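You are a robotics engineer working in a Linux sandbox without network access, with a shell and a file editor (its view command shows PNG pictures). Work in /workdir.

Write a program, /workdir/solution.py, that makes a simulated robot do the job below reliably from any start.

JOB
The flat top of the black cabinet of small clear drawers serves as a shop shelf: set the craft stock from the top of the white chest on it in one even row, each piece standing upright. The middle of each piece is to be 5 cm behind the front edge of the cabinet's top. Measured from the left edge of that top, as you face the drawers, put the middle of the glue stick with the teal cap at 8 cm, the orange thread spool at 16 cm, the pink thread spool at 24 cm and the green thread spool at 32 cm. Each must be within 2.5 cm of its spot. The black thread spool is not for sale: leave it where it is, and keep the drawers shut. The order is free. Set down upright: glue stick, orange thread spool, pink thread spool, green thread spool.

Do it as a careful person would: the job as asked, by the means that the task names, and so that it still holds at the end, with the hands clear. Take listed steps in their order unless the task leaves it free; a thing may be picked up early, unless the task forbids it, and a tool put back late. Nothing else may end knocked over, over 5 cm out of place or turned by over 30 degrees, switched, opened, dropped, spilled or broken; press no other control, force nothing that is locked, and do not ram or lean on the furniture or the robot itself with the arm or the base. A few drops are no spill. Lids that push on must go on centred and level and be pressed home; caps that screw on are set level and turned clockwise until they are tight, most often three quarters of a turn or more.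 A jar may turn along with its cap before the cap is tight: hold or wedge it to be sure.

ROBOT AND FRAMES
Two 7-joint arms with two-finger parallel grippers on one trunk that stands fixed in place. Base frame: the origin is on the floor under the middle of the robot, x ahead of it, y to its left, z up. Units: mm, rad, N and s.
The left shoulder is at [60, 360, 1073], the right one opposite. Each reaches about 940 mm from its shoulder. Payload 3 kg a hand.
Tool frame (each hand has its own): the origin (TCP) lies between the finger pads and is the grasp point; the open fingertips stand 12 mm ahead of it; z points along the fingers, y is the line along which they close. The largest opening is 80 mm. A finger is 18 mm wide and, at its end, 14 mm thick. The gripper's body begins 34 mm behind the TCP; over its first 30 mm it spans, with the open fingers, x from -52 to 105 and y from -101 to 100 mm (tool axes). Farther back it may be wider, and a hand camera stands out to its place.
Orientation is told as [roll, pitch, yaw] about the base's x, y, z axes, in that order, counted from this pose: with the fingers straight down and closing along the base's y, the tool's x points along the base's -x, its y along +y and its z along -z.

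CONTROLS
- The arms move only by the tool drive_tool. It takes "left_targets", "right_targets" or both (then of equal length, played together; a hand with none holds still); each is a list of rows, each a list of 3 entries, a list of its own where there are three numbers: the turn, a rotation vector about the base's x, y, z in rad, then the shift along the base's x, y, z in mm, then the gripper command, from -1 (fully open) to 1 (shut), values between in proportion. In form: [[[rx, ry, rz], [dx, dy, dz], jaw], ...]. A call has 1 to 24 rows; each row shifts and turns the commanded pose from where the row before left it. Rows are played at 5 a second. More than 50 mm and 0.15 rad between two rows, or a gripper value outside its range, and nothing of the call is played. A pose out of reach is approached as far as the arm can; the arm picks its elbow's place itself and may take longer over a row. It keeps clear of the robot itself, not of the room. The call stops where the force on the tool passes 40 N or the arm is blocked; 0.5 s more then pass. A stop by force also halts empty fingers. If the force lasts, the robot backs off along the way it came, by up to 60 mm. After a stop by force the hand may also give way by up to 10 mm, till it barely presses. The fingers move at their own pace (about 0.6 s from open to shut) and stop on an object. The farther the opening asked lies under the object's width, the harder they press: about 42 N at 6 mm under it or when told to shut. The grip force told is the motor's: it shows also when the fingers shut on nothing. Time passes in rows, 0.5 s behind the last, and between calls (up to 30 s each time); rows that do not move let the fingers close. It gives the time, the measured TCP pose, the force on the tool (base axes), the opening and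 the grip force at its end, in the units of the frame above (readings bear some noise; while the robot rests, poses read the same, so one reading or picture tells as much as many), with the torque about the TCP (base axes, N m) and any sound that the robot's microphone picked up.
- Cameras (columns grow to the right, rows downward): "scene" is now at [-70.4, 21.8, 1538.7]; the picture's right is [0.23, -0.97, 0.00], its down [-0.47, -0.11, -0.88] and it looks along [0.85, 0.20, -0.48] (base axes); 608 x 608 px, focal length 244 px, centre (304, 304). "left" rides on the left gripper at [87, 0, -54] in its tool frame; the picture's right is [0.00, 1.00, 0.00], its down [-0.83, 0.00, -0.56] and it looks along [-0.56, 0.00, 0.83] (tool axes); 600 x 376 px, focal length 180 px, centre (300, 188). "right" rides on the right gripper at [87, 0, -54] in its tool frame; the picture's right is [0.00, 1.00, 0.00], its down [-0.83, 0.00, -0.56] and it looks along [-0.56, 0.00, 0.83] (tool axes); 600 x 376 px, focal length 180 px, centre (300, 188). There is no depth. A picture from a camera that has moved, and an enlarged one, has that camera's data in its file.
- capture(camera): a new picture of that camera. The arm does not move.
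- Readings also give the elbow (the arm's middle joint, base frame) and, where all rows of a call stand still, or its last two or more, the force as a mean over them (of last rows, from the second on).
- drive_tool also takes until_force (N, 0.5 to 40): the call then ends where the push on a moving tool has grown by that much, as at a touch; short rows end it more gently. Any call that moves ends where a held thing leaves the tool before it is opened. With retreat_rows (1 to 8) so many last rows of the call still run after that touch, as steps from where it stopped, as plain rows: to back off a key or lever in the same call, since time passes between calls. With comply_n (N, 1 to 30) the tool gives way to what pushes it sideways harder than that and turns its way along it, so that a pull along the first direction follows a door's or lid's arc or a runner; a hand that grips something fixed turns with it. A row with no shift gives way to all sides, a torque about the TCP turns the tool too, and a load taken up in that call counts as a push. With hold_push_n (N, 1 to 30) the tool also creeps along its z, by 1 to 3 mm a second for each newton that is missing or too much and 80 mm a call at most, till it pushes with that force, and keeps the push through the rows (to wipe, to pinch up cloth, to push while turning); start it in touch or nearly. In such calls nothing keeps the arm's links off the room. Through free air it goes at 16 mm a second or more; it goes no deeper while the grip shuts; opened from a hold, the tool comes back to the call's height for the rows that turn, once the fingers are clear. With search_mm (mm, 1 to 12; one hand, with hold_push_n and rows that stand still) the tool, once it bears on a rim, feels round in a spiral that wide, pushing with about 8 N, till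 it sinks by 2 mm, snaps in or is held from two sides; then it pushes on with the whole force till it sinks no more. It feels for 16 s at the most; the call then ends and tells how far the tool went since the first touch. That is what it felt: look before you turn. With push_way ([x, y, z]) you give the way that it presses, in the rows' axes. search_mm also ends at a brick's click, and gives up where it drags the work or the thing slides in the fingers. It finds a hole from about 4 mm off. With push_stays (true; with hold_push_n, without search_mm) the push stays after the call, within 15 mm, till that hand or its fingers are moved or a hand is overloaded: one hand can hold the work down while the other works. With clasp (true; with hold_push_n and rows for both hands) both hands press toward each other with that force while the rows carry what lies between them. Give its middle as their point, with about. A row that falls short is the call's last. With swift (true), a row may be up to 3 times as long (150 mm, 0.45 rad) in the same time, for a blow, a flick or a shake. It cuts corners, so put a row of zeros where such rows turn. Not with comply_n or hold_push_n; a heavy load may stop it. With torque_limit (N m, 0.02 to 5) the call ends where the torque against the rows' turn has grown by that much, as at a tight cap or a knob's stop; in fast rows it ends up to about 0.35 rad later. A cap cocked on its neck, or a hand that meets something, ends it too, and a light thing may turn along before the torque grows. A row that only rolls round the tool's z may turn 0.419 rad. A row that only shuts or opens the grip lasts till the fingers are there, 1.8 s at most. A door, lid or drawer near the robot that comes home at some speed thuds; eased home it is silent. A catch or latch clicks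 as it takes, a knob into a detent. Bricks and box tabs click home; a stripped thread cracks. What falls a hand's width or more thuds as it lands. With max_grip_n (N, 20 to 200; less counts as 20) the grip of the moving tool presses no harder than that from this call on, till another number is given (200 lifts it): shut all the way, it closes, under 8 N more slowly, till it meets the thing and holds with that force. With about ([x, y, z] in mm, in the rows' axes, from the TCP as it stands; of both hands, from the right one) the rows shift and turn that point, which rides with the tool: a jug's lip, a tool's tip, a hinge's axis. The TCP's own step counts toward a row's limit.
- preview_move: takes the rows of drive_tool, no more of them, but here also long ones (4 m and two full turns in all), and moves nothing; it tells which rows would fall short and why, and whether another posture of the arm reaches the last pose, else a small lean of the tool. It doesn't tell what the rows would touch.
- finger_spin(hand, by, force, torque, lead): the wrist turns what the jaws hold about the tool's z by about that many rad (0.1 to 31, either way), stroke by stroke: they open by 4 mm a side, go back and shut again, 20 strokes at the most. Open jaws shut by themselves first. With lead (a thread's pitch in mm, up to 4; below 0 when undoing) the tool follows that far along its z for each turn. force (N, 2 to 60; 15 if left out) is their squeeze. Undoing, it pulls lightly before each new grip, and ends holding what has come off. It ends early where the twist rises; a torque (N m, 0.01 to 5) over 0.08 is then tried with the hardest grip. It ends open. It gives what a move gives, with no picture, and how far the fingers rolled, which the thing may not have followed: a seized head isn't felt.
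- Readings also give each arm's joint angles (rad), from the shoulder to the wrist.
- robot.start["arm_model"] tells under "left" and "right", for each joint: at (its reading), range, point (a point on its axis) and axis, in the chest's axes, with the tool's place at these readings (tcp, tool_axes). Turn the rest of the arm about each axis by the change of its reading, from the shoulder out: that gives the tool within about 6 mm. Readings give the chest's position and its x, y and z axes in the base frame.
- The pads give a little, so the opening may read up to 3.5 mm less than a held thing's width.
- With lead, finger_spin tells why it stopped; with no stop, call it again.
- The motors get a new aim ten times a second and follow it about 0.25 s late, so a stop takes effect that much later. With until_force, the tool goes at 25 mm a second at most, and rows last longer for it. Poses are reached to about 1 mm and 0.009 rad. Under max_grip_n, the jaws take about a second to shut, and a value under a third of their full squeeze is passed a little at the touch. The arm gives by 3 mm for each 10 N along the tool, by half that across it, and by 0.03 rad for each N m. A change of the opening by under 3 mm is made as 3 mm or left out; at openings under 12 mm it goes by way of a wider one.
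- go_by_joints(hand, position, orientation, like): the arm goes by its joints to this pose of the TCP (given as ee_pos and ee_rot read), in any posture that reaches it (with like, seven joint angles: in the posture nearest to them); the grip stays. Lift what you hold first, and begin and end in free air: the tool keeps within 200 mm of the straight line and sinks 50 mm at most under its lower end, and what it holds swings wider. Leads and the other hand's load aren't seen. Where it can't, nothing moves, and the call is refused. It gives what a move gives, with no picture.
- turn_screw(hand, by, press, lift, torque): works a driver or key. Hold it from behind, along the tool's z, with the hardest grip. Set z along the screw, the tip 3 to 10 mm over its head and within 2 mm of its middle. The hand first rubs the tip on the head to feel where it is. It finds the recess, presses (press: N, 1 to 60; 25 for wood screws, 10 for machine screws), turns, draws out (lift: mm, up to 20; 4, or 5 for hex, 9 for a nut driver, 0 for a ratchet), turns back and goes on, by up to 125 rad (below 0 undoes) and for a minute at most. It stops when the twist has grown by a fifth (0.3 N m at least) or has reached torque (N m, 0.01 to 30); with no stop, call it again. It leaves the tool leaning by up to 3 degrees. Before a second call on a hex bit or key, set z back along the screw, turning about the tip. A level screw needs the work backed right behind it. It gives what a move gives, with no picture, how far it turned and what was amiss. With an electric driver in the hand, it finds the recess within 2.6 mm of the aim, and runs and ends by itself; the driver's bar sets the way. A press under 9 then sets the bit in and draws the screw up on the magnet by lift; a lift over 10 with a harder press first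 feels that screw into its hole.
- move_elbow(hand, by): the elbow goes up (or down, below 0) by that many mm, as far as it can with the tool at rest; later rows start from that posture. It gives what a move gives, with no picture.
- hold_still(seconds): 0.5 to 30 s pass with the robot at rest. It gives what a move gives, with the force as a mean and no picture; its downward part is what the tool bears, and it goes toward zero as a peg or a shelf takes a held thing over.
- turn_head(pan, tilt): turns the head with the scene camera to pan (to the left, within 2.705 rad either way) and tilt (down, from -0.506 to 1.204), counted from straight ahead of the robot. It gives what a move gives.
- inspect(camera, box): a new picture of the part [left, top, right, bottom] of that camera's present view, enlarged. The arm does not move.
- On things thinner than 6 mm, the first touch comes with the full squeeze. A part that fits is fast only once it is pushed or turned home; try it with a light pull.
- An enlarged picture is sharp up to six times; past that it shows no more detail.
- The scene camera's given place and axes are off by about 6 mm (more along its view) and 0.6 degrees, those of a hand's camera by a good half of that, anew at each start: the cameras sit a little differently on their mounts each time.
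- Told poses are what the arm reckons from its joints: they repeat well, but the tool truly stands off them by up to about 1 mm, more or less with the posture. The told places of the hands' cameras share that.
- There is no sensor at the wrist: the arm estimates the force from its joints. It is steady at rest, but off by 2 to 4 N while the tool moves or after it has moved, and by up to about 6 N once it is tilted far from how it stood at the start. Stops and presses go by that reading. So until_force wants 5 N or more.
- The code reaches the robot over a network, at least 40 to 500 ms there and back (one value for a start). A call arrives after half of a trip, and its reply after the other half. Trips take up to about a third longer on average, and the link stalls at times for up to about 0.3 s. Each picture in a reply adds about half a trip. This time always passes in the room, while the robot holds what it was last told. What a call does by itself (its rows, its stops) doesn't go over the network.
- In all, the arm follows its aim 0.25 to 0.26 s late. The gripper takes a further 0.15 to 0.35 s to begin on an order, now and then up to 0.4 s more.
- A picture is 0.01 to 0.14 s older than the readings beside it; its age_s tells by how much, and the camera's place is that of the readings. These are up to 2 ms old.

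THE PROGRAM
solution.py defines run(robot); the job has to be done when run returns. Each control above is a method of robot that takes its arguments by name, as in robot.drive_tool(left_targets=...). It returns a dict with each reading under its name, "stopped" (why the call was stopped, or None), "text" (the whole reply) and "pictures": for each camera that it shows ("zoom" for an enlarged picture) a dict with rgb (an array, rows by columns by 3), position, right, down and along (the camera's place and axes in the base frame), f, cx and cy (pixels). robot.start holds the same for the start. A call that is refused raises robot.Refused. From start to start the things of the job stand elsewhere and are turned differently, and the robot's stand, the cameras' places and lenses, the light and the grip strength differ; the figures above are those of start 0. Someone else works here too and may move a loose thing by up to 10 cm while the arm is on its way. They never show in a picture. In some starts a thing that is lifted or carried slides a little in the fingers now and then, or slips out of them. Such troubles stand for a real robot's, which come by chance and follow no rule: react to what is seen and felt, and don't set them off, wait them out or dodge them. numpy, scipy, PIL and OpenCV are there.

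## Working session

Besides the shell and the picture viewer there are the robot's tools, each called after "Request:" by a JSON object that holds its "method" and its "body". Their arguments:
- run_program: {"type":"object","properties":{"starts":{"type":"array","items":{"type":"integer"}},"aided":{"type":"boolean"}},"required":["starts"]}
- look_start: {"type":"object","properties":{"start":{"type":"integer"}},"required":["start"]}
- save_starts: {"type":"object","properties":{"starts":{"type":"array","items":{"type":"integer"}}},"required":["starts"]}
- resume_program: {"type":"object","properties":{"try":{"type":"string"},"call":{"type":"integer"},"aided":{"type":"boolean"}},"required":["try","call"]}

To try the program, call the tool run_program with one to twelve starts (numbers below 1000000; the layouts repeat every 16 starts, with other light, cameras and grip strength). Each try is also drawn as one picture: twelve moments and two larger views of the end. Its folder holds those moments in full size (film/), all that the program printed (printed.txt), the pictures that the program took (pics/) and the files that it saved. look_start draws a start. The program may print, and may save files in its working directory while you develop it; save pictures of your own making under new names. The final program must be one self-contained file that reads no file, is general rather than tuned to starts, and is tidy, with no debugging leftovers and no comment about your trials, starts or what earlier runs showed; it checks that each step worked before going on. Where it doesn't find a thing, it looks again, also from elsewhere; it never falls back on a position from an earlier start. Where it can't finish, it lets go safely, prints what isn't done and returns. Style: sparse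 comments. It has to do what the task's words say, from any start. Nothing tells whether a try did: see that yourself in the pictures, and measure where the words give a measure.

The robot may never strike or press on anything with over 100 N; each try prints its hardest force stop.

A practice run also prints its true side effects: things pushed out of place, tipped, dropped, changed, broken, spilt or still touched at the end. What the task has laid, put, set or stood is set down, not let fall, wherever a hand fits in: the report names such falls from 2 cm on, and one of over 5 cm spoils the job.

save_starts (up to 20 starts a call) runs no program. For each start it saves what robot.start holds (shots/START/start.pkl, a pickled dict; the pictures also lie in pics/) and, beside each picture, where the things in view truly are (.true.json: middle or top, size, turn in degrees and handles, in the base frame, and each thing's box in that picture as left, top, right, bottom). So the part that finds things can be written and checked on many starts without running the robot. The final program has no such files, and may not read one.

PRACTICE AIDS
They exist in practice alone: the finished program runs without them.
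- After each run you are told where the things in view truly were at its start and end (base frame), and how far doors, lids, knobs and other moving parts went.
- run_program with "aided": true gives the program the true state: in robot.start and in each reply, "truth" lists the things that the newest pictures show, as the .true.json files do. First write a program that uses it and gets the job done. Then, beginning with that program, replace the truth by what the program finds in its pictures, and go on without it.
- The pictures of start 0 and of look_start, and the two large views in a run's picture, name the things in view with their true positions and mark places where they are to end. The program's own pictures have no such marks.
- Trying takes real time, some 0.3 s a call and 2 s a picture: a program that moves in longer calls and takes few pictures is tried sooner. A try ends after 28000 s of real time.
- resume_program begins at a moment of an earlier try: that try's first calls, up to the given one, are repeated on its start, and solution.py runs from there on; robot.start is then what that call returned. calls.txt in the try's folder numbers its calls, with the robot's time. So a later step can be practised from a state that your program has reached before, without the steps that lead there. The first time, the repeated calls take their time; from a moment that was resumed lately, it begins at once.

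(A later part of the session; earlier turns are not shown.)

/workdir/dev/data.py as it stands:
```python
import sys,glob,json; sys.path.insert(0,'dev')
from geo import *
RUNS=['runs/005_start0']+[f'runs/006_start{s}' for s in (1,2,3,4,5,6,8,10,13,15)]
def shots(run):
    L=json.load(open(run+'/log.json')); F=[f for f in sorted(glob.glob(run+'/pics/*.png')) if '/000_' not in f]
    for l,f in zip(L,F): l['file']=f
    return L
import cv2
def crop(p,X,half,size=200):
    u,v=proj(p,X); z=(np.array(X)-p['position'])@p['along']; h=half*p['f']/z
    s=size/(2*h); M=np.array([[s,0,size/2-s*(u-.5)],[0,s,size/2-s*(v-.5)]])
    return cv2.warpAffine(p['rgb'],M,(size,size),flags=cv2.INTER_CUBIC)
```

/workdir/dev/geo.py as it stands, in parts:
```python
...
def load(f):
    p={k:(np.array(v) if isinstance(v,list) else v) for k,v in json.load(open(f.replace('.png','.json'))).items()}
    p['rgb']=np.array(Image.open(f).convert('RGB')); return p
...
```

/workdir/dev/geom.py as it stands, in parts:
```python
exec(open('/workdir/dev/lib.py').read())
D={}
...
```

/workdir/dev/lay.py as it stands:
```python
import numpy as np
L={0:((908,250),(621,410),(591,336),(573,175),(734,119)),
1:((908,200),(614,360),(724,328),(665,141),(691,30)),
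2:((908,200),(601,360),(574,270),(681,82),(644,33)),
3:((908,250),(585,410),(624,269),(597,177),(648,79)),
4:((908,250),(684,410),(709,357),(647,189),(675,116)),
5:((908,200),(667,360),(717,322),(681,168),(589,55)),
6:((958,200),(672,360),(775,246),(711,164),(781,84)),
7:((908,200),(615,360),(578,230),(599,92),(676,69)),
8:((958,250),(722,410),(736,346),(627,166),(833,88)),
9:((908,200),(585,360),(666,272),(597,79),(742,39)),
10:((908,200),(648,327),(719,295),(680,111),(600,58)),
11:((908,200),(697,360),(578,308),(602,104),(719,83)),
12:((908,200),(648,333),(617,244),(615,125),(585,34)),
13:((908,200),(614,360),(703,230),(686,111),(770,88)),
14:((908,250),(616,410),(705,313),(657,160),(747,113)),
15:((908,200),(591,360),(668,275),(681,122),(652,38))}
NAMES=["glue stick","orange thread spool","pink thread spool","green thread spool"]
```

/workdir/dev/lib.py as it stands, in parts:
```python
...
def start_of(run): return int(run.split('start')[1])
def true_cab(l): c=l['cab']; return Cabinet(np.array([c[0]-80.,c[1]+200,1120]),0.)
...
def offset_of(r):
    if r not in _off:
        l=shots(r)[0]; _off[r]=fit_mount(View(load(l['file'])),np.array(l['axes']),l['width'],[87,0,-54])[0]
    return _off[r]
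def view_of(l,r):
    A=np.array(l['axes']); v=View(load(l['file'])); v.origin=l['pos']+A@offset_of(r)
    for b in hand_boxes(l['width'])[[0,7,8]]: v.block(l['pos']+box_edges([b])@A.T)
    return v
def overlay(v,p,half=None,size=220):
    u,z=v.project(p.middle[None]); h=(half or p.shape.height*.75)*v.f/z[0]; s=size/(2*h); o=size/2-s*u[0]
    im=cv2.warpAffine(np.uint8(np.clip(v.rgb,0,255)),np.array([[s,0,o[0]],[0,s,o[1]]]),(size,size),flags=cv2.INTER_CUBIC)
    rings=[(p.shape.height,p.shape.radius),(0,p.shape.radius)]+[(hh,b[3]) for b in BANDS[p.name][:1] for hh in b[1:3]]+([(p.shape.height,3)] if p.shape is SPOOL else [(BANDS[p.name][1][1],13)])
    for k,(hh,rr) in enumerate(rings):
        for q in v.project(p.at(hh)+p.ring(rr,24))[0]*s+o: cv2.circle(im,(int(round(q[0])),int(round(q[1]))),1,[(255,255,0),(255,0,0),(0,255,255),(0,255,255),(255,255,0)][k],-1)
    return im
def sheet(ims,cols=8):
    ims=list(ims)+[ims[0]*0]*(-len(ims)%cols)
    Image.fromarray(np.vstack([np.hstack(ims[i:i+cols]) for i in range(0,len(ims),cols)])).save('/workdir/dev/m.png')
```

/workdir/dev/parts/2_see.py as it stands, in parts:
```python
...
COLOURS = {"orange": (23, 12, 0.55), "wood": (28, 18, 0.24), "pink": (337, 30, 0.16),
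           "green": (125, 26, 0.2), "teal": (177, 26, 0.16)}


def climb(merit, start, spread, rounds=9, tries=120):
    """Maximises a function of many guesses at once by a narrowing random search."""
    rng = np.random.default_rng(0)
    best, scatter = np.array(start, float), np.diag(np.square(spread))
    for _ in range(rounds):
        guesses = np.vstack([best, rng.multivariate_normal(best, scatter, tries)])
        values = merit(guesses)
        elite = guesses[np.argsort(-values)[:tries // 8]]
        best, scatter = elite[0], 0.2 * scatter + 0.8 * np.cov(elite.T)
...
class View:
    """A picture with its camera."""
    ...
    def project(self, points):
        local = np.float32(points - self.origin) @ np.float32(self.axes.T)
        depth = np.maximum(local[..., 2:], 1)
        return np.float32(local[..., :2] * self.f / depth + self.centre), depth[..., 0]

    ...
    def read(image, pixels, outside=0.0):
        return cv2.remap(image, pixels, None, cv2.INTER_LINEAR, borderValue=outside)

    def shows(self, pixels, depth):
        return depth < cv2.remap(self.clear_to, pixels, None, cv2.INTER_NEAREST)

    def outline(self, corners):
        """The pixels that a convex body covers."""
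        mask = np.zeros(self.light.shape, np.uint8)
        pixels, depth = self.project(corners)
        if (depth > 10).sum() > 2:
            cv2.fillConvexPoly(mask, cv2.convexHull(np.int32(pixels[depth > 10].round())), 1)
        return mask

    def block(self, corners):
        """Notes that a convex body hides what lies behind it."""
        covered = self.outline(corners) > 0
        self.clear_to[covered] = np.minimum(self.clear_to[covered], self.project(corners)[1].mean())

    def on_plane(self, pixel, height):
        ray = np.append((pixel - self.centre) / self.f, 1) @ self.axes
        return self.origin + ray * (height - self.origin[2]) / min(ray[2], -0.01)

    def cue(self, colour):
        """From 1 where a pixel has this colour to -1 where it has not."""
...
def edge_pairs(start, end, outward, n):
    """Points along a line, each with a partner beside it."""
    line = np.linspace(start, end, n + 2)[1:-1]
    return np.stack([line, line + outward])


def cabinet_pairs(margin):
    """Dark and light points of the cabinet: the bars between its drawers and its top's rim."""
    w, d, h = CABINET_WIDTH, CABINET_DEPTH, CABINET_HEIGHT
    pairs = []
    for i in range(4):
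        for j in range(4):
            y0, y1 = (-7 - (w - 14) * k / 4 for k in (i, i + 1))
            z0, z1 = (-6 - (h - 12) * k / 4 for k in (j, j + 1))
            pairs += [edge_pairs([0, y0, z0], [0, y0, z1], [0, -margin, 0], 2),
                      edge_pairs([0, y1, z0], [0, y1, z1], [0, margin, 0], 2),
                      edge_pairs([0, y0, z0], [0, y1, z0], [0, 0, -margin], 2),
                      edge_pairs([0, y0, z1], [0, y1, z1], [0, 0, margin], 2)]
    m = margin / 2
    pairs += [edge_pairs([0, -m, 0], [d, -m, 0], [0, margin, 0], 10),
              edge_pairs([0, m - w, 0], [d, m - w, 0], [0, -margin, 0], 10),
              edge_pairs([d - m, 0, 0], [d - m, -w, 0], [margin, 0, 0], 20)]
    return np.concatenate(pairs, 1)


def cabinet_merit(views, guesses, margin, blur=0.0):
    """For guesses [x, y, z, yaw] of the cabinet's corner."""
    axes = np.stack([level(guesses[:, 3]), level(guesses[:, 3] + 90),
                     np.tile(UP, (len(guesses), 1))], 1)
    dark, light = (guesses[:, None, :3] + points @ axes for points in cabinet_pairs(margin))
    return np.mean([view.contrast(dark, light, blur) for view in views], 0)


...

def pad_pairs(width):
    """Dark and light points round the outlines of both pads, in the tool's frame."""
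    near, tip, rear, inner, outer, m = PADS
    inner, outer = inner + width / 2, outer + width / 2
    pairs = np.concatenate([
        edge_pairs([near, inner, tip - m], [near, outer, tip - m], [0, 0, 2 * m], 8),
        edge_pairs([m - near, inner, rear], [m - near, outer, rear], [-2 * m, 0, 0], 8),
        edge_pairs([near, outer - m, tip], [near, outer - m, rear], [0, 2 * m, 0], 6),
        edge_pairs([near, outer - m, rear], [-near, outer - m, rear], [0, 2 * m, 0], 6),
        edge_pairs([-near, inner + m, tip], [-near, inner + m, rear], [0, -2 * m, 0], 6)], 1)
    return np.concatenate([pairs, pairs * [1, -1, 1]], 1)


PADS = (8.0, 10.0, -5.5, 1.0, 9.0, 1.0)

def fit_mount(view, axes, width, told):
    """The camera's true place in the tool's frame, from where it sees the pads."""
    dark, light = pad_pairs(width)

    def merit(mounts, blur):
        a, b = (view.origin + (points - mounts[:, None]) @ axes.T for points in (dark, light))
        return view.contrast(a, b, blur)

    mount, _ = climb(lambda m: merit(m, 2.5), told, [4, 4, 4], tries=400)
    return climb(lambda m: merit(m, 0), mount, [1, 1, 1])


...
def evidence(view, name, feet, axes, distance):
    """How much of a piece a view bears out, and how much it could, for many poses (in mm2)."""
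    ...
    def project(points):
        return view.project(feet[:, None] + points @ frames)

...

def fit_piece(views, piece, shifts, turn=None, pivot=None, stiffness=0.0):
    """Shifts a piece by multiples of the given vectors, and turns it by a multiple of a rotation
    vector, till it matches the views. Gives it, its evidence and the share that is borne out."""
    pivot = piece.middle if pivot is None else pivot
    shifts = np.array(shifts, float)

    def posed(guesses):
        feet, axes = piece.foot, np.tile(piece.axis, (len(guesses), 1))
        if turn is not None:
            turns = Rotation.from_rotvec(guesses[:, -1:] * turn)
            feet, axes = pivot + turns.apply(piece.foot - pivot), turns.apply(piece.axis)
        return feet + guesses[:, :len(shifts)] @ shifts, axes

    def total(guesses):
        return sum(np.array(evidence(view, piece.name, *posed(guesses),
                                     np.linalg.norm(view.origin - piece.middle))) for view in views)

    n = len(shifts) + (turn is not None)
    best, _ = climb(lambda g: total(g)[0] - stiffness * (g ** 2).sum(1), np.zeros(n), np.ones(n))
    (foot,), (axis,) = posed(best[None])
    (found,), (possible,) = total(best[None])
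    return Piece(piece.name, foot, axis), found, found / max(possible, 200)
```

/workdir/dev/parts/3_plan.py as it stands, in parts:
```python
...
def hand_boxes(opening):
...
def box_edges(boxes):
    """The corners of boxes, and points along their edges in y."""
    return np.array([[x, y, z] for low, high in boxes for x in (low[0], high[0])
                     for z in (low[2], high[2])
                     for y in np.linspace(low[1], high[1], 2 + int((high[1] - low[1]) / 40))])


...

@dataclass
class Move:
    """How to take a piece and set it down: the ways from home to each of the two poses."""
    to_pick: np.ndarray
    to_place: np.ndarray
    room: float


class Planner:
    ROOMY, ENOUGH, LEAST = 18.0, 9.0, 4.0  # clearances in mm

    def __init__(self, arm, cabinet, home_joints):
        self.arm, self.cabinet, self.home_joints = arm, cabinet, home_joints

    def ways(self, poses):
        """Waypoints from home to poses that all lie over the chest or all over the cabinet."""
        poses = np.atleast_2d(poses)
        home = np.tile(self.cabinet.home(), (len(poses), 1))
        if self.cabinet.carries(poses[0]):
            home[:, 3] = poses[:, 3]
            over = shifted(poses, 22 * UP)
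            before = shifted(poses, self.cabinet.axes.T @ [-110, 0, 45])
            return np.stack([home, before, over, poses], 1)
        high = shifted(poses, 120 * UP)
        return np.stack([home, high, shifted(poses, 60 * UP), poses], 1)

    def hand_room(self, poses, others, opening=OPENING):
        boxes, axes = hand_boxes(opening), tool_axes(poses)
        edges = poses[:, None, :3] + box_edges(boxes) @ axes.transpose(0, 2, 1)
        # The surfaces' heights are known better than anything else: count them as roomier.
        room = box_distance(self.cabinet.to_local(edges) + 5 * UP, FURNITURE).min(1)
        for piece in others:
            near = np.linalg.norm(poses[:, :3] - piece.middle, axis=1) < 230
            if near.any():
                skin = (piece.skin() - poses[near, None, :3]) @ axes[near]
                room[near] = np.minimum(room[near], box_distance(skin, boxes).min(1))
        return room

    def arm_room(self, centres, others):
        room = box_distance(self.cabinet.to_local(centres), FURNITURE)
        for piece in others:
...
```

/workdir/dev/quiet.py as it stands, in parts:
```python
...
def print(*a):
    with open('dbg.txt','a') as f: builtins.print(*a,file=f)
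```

```bash
cd /workdir; cat > dev/parts/1_head.py <<'E'
"""Sets a glue stick and three thread spools in a row on top of the drawer cabinet.

The left arm does the work, guided by its hand camera. The row is at the end of its reach, so
pieces are taken with a leaning hand. A pose is [x, y, z, tilt, heading]: the TCP in mm, the
fingers' lean from straight down, and the way the camera's side of the hand faces, in degrees.
"""
from dataclasses import dataclass, field
from functools import lru_cache

import cv2
import numpy as np
from scipy.spatial.transform import Rotation

UP = np.array([0.0, 0.0, 1.0])
FINGERS_DOWN = np.diag([-1.0, 1.0, -1.0])

GLUE, ORANGE, PINK, GREEN, BLACK = ("glue stick", "orange thread spool", "pink thread spool",
                                    "green thread spool", "black thread spool")
ROW = {GREEN: 320.0, PINK: 240.0, ORANGE: 160.0, GLUE: 80.0}  # from the top's left edge
ROW_DEPTH = 50.0
ROW_TOLERANCE = 14.0

CABINET_WIDTH, CABINET_DEPTH, CABINET_HEIGHT = 400.0, 160.0, 300.0
CHEST_LEDGE, CHEST_SIDE = 275.0, 100.0  # how far the chest's top juts out round the cabinet

PADS = np.array([0.0, 0.0, 3.0])  # their middle, in the tool's frame
PALM = 37.0  # its distance from there
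OPENING, WIDE_OPENING = 52.0, 72.0


class Trouble(Exception):
    """A step did not work out."""


def unit(v):
    v = np.asarray(v, float)
    return v / np.linalg.norm(v, axis=-1, keepdims=True)


def level(heading):
    a = np.radians(heading)
    return np.stack([np.cos(a), np.sin(a), np.zeros_like(a)], -1)


def angle_between(a, b):
    return np.degrees(np.arccos(np.clip((a * b).sum(-1), -1, 1)))


def tool_axes(pose):
    """The tool's x, y and z as the columns of a matrix, for one pose or many."""
    pose = np.asarray(pose, float)
    tilt, ahead = np.radians(pose[..., 3:4]), level(pose[..., 4])
    x = np.cos(tilt) * ahead + np.sin(tilt) * UP
    z = np.sin(tilt) * ahead - np.cos(tilt) * UP
    return np.stack([x, np.cross(z, x), z], -1)


def shifted(pose, by):
    pose = np.array(pose, float)
    pose[..., :3] += by
    return pose


def box_corners(low, high):
    return np.array(np.meshgrid(*zip(low, high)), float).reshape(3, -1).T


@dataclass(frozen=True)
class Shape:
    radius: float
    height: float
    grip: float  # height at which the pads take it
    lean: float  # it still comes to stand if let go at this angle


SPOOL = Shape(13.7, 43.0, 24.0, 11.0)
STICK = Shape(12.2, 91.0, 54.0, 5.0)
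SHAPES = {GREEN: SPOOL, PINK: SPOOL, ORANGE: SPOOL, GLUE: STICK, BLACK: SPOOL}


@dataclass
class Piece:
    name: str
    foot: np.ndarray
    axis: np.ndarray = field(default_factory=UP.copy)

    @classmethod
    def resting(cls, name, point, axis):
        """The piece standing or lying with its middle over a point of a surface."""
        shape = SHAPES[name]
        rise = shape.height / 2 if abs(axis[2]) > 0.5 else shape.radius
        return cls(name, point + rise * UP - axis * shape.height / 2, axis)

    @property
    def shape(self):
        return SHAPES[self.name]

    @property
    def middle(self):
        return self.at(self.shape.height / 2)

    @property
    def upright(self):
        return self.axis[2] > 0.5

    @property
    def lying(self):
        return abs(self.axis[2]) <= 0.5

    def at(self, height):
        return self.foot + np.multiply.outer(height, self.axis)

    def reversed(self):
        return Piece(self.name, self.at(self.shape.height), -self.axis)

    def to_tool(self, position, axes):
        return Piece(self.name, (self.foot - position) @ axes, self.axis @ axes)

    def to_base(self, position, axes):
        return Piece(self.name, position + axes @ self.foot, axes @ self.axis)

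    def distance(self, other):
        """How far either end is from the same end of the other."""
        ends = np.array([0, self.shape.height])
        return np.linalg.norm(self.at(ends) - other.at(ends), axis=1).max()

    def core(self):
        return self.at(np.linspace(0, self.shape.height, int(self.shape.height / 8) + 2))

    def gap(self, other):
        span = np.linalg.norm(self.core()[:, None] - other.core(), axis=2).min()
        return span - self.shape.radius - other.shape.radius

    def skin(self):
        a = unit(np.cross(self.axis, UP if self.lying else [1.0, 0, 0]))
        ring = level(np.arange(0, 360, 36.0)) @ [a, np.cross(self.axis, a), self.axis]
        return (self.core()[:, None] + self.shape.radius * ring).reshape(-1, 3)


@dataclass
class Cabinet:
    """Its frame starts at the top's front left corner: x runs back, y to the left, z up."""
    corner: np.ndarray
    yaw: float

    @property
    def axes(self):
        return np.array([level(self.yaw), level(self.yaw + 90), UP])

    def to_base(self, points):
        return self.corner + np.asarray(points, float) @ self.axes

    def to_local(self, points):
        return (points - self.corner) @ self.axes.T

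    def pose(self, x, y, z, tilt, heading=0.0):
        return np.array([*self.to_base([x, y, z]), tilt, heading])

    def home(self, tilt=30.0):
        return self.pose(-170, -180, 60, tilt)

    def spot(self, name):
        return self.to_base([ROW_DEPTH, -ROW[name], 0])

    def carries(self, point):
        return point[2] > self.corner[2] - 30

    def body(self):
        return self.to_base(box_corners([0, -CABINET_WIDTH, -CABINET_HEIGHT], [CABINET_DEPTH, 0, 0]))

    def chest(self):
        return self.to_base(box_corners([-CHEST_LEDGE, -CABINET_WIDTH - CHEST_SIDE, -CABINET_HEIGHT],
                                        [CABINET_DEPTH, CHEST_SIDE, -CABINET_HEIGHT]))

    def surface_under(self, point):
        """Height of the cabinet's or chest's top under a point, or None."""
        x, y, _ = self.to_local(point)
        if -5 < x < CABINET_DEPTH + 5 and -CABINET_WIDTH - 5 < y < 5:
            return self.corner[2]
        if (-CHEST_LEDGE - 10 < x < CABINET_DEPTH
                and -CABINET_WIDTH - CHEST_SIDE - 10 < y < CHEST_SIDE + 10):
            return self.corner[2] - CABINET_HEIGHT
        return None
E
python3 - <<'E'
s=open('/workdir/dev/parts/2_see.py').read()
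s=s.replace('''           "green": (125, 26, 0.2), "teal": (177, 26, 0.16)}
''','''           "green": (125, 26, 0.2), "teal": (177, 26, 0.16)}
# Coloured bands as (colour, from, to, radius, weight), the most telling one first.
FLANGES = (("wood", 0, 6, 13.5, 1), ("wood", 37, 43, 13.5, 1))
BANDS = {GREEN: (("green", 6, 37, 11, 1),),
         PINK: (("pink", 6, 37, 11, 1),),
         ORANGE: (("wood", 6, 37, 11, 0.5), ("orange", 6, 37, 11, 0.5), *FLANGES),
         BLACK: (*FLANGES[::-1], ("black", 6, 37, 11, 1)),
         GLUE: (("teal", 65, 91, 12.2, 1), ("teal", 0, 10, 11.5, 1))}
ENDS = {ORANGE: "wood", BLACK: "wood", GLUE: "teal"}
SURE, LIKELY = 0.5, 0.3  # shares of a piece's looks that the pictures must bear out
''')
a=s.index('def cabinet_pairs'); b=s.index('def cabinet_merit')
s=s[:a]+'''def cabinet_pairs(margin):
    """Dark and light points of the cabinet: the bars between its drawers and its top's rim."""
    ys = np.linspace(-6.5, 6.5 - CABINET_WIDTH, 5)
    zs = np.linspace(-6.5, 2.5 - CABINET_HEIGHT, 5)
    pairs = []
    for left, right in zip(ys, ys[1:]):
        for top, bottom in zip(zs, zs[1:]):
            pairs += [edge_pairs([4, left, top], [4, left, bottom], [0, -margin, 0], 2),
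                      edge_pairs([4, right, top], [4, right, bottom], [0, margin, 0], 2),
                      edge_pairs([4, left, top], [4, right, top], [0, 0, -margin], 2),
                      edge_pairs([4, left, bottom], [4, right, bottom], [0, 0, margin], 2)]
    inset = margin / 2 + 2.5
    left, right, back = -inset, inset - CABINET_WIDTH, CABINET_DEPTH - inset
    pairs += [edge_pairs([0, left, 0], [back, left, 0], [0, margin, 0], 10),
              edge_pairs([0, right, 0], [back, right, 0], [0, -margin, 0], 10),
              edge_pairs([back, left, 0], [back, right, 0], [margin, 0, 0], 20)]
    return np.concatenate(pairs, 1)


'''+s[b:]
a=s.index('def pad_pairs'); b=s.index('def fit_mount')
s=s[:a]+'''def pad_pairs(width):
    """Dark and light points round the outlines of both pads, in the tool's frame."""
    side, tip, rear, inner, outer = 8.0, 10.0, -5.5, width / 2 + 1, width / 2 + 9
    pairs = np.concatenate([
        edge_pairs([side, inner, tip - 1], [side, outer, tip - 1], [0, 0, 2], 8),
        edge_pairs([1 - side, inner, rear], [1 - side, outer, rear], [-2, 0, 0], 8),
        edge_pairs([side, outer - 1, tip], [side, outer - 1, rear], [0, 2, 0], 6),
        edge_pairs([side, outer - 1, rear], [-side, outer - 1, rear], [0, 2, 0], 6),
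        edge_pairs([-side, inner + 1, tip], [-side, inner + 1, rear], [0, -2, 0], 6)], 1)
    return np.concatenate([pairs, pairs * [1, -1, 1]], 1)


'''+s[b:]
a=s.index('def fit_piece')
s=s[:a]+'''@dataclass
class Match:
    piece: Piece
    found: float
    possible: float

    @property
    def share(self):
        return self.found / max(self.possible, 300)

    @property
    def merit(self):
        return self.found + 70 * self.piece.upright


def fit_piece(views, piece, shifts, turn=None, pivot=None, stiffness=0.0):
    """Moves a piece till it matches the views: by multiples of the shifts, and by a multiple
    of a rotation vector about the pivot. The stiffness is what a multiple of 1 costs."""
    pivot = piece.middle if pivot is None else pivot

    def posed(guesses):
        feet, axes = piece.foot, np.tile(piece.axis, (len(guesses), 1))
        if turn is not None:
            turns = Rotation.from_rotvec(guesses[:, -1:] * turn)
            feet, axes = pivot + turns.apply(piece.foot - pivot), turns.apply(piece.axis)
        return feet + guesses[:, :len(shifts)] @ shifts, axes

    def total(guesses):
        return sum(np.array(evidence(view, piece.name, *posed(guesses),
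                                     np.linalg.norm(view.origin - piece.middle))) for view in views)

    n = len(shifts) + (turn is not None)
    best, _ = climb(lambda g: total(g)[0] - stiffness * (g ** 2).sum(1), np.zeros(n), np.ones(n),
                    rounds=n + 4)
    (foot,), (axis,) = posed(best[None])
    return Match(Piece(piece.name, foot, axis), *total(best[None])[:, 0])


def fit_resting(views, piece):
    """Fits a piece on its surface, either way round."""
    shifts = 5 * np.eye(3)[:2]
    match = fit_piece(views, piece, shifts, 0.2 * UP if piece.lying else None, stiffness=1)
    other = fit_piece(views, match.piece.reversed(), shifts / 3, stiffness=1)
    return other if other.merit > match.merit + 30 else match


def guesses_from_colour(view, name, cabinet):
    """Ways in which the piece could rest where the view shows a patch of its colour."""
    colour, low, high, _, _ = BANDS[name][0]
    _, _, stats, centres = cv2.connectedComponentsWithStats(np.uint8(view.cue(colour) > 0))
    for area, centre in zip(stats[1:, cv2.CC_STAT_AREA], centres[1:]):
        for height in (cabinet.corner[2], cabinet.corner[2] - CABINET_HEIGHT):
            size = area * (view.project(view.on_plane(centre, height))[1] / view.f) ** 2
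            if not 60 < size < 9000 or height > view.origin[2] - 50:
                continue
            for axis in (UP, -UP, *level(np.arange(0, 360, 20.0))):
                piece = Piece.resting(name, height * UP, axis)
                band = piece.at((low + high) / 2)
                piece.foot = piece.foot + view.on_plane(centre, band[2]) - band
                if cabinet.surface_under(piece.middle) == height:
                    yield piece


def search(views, name, cabinet, taken=()):
    """The best match for a piece anywhere on the furniture but in the others' places."""
    guesses = [piece for view in views for piece in guesses_from_colour(view, name, cabinet)
               if all(np.linalg.norm(piece.middle - other.middle) > 20 for other in taken)]
    matches = []
    for lying in (False, True):
        group = [piece for piece in guesses if piece.lying == lying]
        if group:
            feet, axes = np.array([(piece.foot, piece.axis) for piece in group]).transpose(1, 0, 2)
            middles = feet + axes * SHAPES[name].height / 2
            found = sum(evidence(view, name, feet, axes,
                                 np.linalg.norm(view.origin - middles, axis=1)[:, None])[0]
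                        for view in views)
            matches += [fit_resting(views, group[i]) for i in np.argsort(-found)[:3]]
    matches = [match for match in matches if match.share > LIKELY
               and all(match.piece.gap(other) > -10 for other in taken)]
    return max(matches, key=lambda match: match.merit, default=None)
'''
open('/workdir/dev/parts/2_see.py','w').write(s)
s=open('/workdir/dev/lib.py').read()
s=s.replace("    for b in hand_boxes(l['width'])[[0,7,8]]: v.block(l['pos']+box_edges([b])@A.T)\n","""    for b in hand_boxes(l['width'])[[0,7,8]]: v.block(l['pos']+box_edges([b])@A.T)
    c=true_cab(l); v.plain=v.outline(c.chest())|v.outline(c.body())
""")
s=s.replace("p.at(hh)+p.ring(rr,24)","p.at(hh)+rr*ring(p)")
s+='''
def ring(p):
    a=unit(np.cross(p.axis,UP if p.lying else [1.,0,0])); return level(np.arange(0,360,15.))@[a,np.cross(p.axis,a),p.axis]
'''
open('/workdir/dev/lib.py','w').write(s)
E
mv dev/parts/3_plan.py dev/3_plan_old.py; sed -n '1,/^class Planner/p' dev/3_plan_old.py | sed '$d' > dev/parts/3_plan.py
python3 - <<'E'
exec(open('/workdir/dev/lib.py').read())
for r in RUNS:
    S=shots(r); c=true_cab(S[0]); V=[view_of(l,r) for l in S if l['tag']=='survey']; T=dict(zip(NAMES,LAY[start_of(r)][1:])); o=[]; P=[]; t=time.time()
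    for n in SHAPES:
        m=search(V,n,c,P); P.append(m.piece); o.append(f"{n[:3]} {m.piece.middle[:2]-T.get(n,c.corner[:2])} {m.piece.axis[2]:.0f} {m.share:.2f}")
    print(r[9:],*o,round(time.time()-t,1))
    if S[-1]['tag']=='final':
        V=[view_of(S[-1],r)]; o=[]
        for n in ROW:
            m=search(V,n,c); o.append(f"{n[:3]} {c.to_local(m.piece.middle)} {m.piece.axis[2]:.0f} {m.share:.2f}" if m else 'none')
        print('     final',*o)
E
```

```text
start0 gre [ 1.1 -0. ] 1 0.79 pin [ 0.7 -0.8] 1 0.76 ora [-0.1 -0.3] 1 0.62 glu [-1.   0.2] 1 0.91 bla [-215.4 -420.2] 1 0.37 3.9
     final gre [  51.4 -320.8   21.5] 1 0.90 pin [  51.1 -239.6   21.5] 1 0.94 ora [  49.6 -160.1   21.5] 1 0.82 glu [ 49.3 -80.1  45.5] 1 0.96
start1 gre [ 0.4 -0.9] 1 0.71 pin [ 0.2 -1.1] 1 0.73 ora [-0.4 -1. ] 1 0.78 glu [-0.  -1.4] 1 0.75 bla [-223.3 -420.8] 1 0.56 4.2
     final gre [  49.6 -320.5   21.5] 1 0.87 pin [  51.4 -240.3   21.5] 1 0.88 ora [  47.3 -160.3   21.5] 1 0.92 glu [ 48.8 -81.4  45.5] 1 0.92
start2 gre [-1.3 -2.1] 1 0.75 pin [-1.1 -2.2] 1 0.78 ora [ 1.4 -1.4] 1 0.66 glu [ 1.6 -1.6] 1 0.82 bla [-239.1 -422.4] 1 0.48 3.7
     final gre [  49.  -322.2   21.5] 1 0.89 pin [  49.3 -242.7   21.5] 1 0.94 ora [  49.3 -164.1   21.5] 1 0.89 glu [ 49.3 -83.8  45.5] 1 0.95
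start3 gre [-0.4 -2.2] 1 0.78 pin [-0.  -1.7] 1 0.83 ora [ 0.4 -1.7] 1 0.78 glu [ 1.8 -1.9] 1 0.57 bla [-254.4 -422.3] 1 0.54 3.7
     final gre [  49.8 -322.    21.5] 1 0.91 pin [  50.6 -241.3   21.5] 1 0.96 ora [  50.1 -162.3   21.5] 1 0.95 glu [ 51.2 -82.5  45.5] 1 0.91
start4 gre [-0.3 -0.3] 1 0.78 pin [-0.5 -0.3] 1 0.76 ora [-1.6  0.2] 1 0.76 glu [-1.5  0.3] 1 0.85 bla [-153.8 -420.1] 1 0.63 4.2
start5 gre [0.3 0.4] 1 0.58 pin [ 0.8 -0.4] 1 0.74 ora [1.6 0.1] 1 0.76 glu [2.  0.4] 1 0.83 bla [-171.2 -420.1] 1 0.52 3.9
     final gre [  51.  -320.6   21.5] 1 0.88 pin [  51.  -241.7   21.5] 1 0.91 ora [  50.7 -161.7   21.5] 1 0.93 glu [ 52.7 -79.9  45.5] 1 0.96Traceback (most recent call last):
  File "<stdin>", line 5, in <module>
AttributeError: 'NoneType' object has no attribute 'piece'
```

```bash
cd /workdir; cat >> dev/parts/2_see.py <<'E'


def colour_cast(view, cabinet):
    """The tint of the chest's white top."""
    grid = np.mgrid[30 - CHEST_LEDGE:-30:20, -CABINET_WIDTH:0:20, -CABINET_HEIGHT:0:CABINET_HEIGHT]
    pixels, depth = view.project(cabinet.to_base(grid.reshape(3, 1, -1).T))
    rgb = view.read(view.rgb, pixels)[view.shows(pixels, depth)]
    return np.median(rgb / rgb.mean(1, keepdims=True), 0)
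E
python3 - <<'E'
s=open('/workdir/dev/lib.py').read()
s=s.replace("v=View(load(l['file'])); v.origin=l['pos']+A@offset_of(r)","v=View(load(l['file']),white_of(r)); v.origin=l['pos']+A@offset_of(r)")
s+='''
_wh={}
def white_of(r):
    if r not in _wh: l=shots(r)[0]; _wh[r]=colour_cast(View(load(l['file'])),true_cab(l))
    return _wh[r]
'''
open('/workdir/dev/lib.py','w').write(s)
exec(s)
ims=[]
for r in RUNS:
    S=shots(r); c=true_cab(S[0]); V=[view_of(l,r) for l in S if l['tag']=='survey']; o=[]; P=[]
    for n in SHAPES:
        m=search(V,n,c,P)
        if m: P.append(m.piece)
        o.append(f"{n[:3]} {m.share:.2f}" if m else n[:3]+' none')
    print(r[9:],np.round(white_of(r)*100),*o)
    if r[-2:] in('t0','t6','t2','13'):
        p=m.piece if m else Piece(BLACK,c.to_base([-220,-420,-300]))
        for v in V:
            ims.append(overlay(v,p,50)); rgb=v.rgb; v.rgb=np.dstack([v.cue('wood'),v.cue('black'),v.cue('orange')])*127+127; ims.append(overlay(v,p,50)); v.rgb=rgb
sheet(ims)
E
```

```text
start0 [ 94. 100. 106.] gre 0.81 pin 0.82 ora 0.77 glu 0.79 bla 0.61
start1 [ 99.  99. 102.] gre 0.71 pin 0.73 ora 0.81 glu 0.71 bla 0.60
start2 [ 97. 100. 102.] gre 0.74 pin 0.79 ora 0.70 glu 0.74 bla 0.54
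start3 [101.  99. 100.] gre 0.79 pin 0.82 ora 0.76 glu 0.63 bla 0.51
start4 [ 99. 100. 101.] gre 0.78 pin 0.77 ora 0.78 glu 0.82 bla 0.66
start5 [ 98. 100. 102.] gre 0.54 pin 0.76 ora 0.79 glu 0.77 bla 0.59
start6 [ 95.  98. 106.] gre 0.47 pin 0.56 ora 0.66 glu 0.67 bla 0.43
start8 [100. 101.  99.] gre 0.70 pin 0.83 ora 0.81 glu 0.81 bla 0.66
start10 [101. 100.  99.] gre 0.75 pin 0.86 ora 0.87 glu 0.80 bla 0.66
start13 [101. 101.  99.] gre 0.76 pin 0.79 ora 0.88 glu 0.70 bla 0.60
start15 [ 97.  99. 104.] gre 0.70 pin 0.74 ora 0.75 glu 0.69 bla 0.51
```

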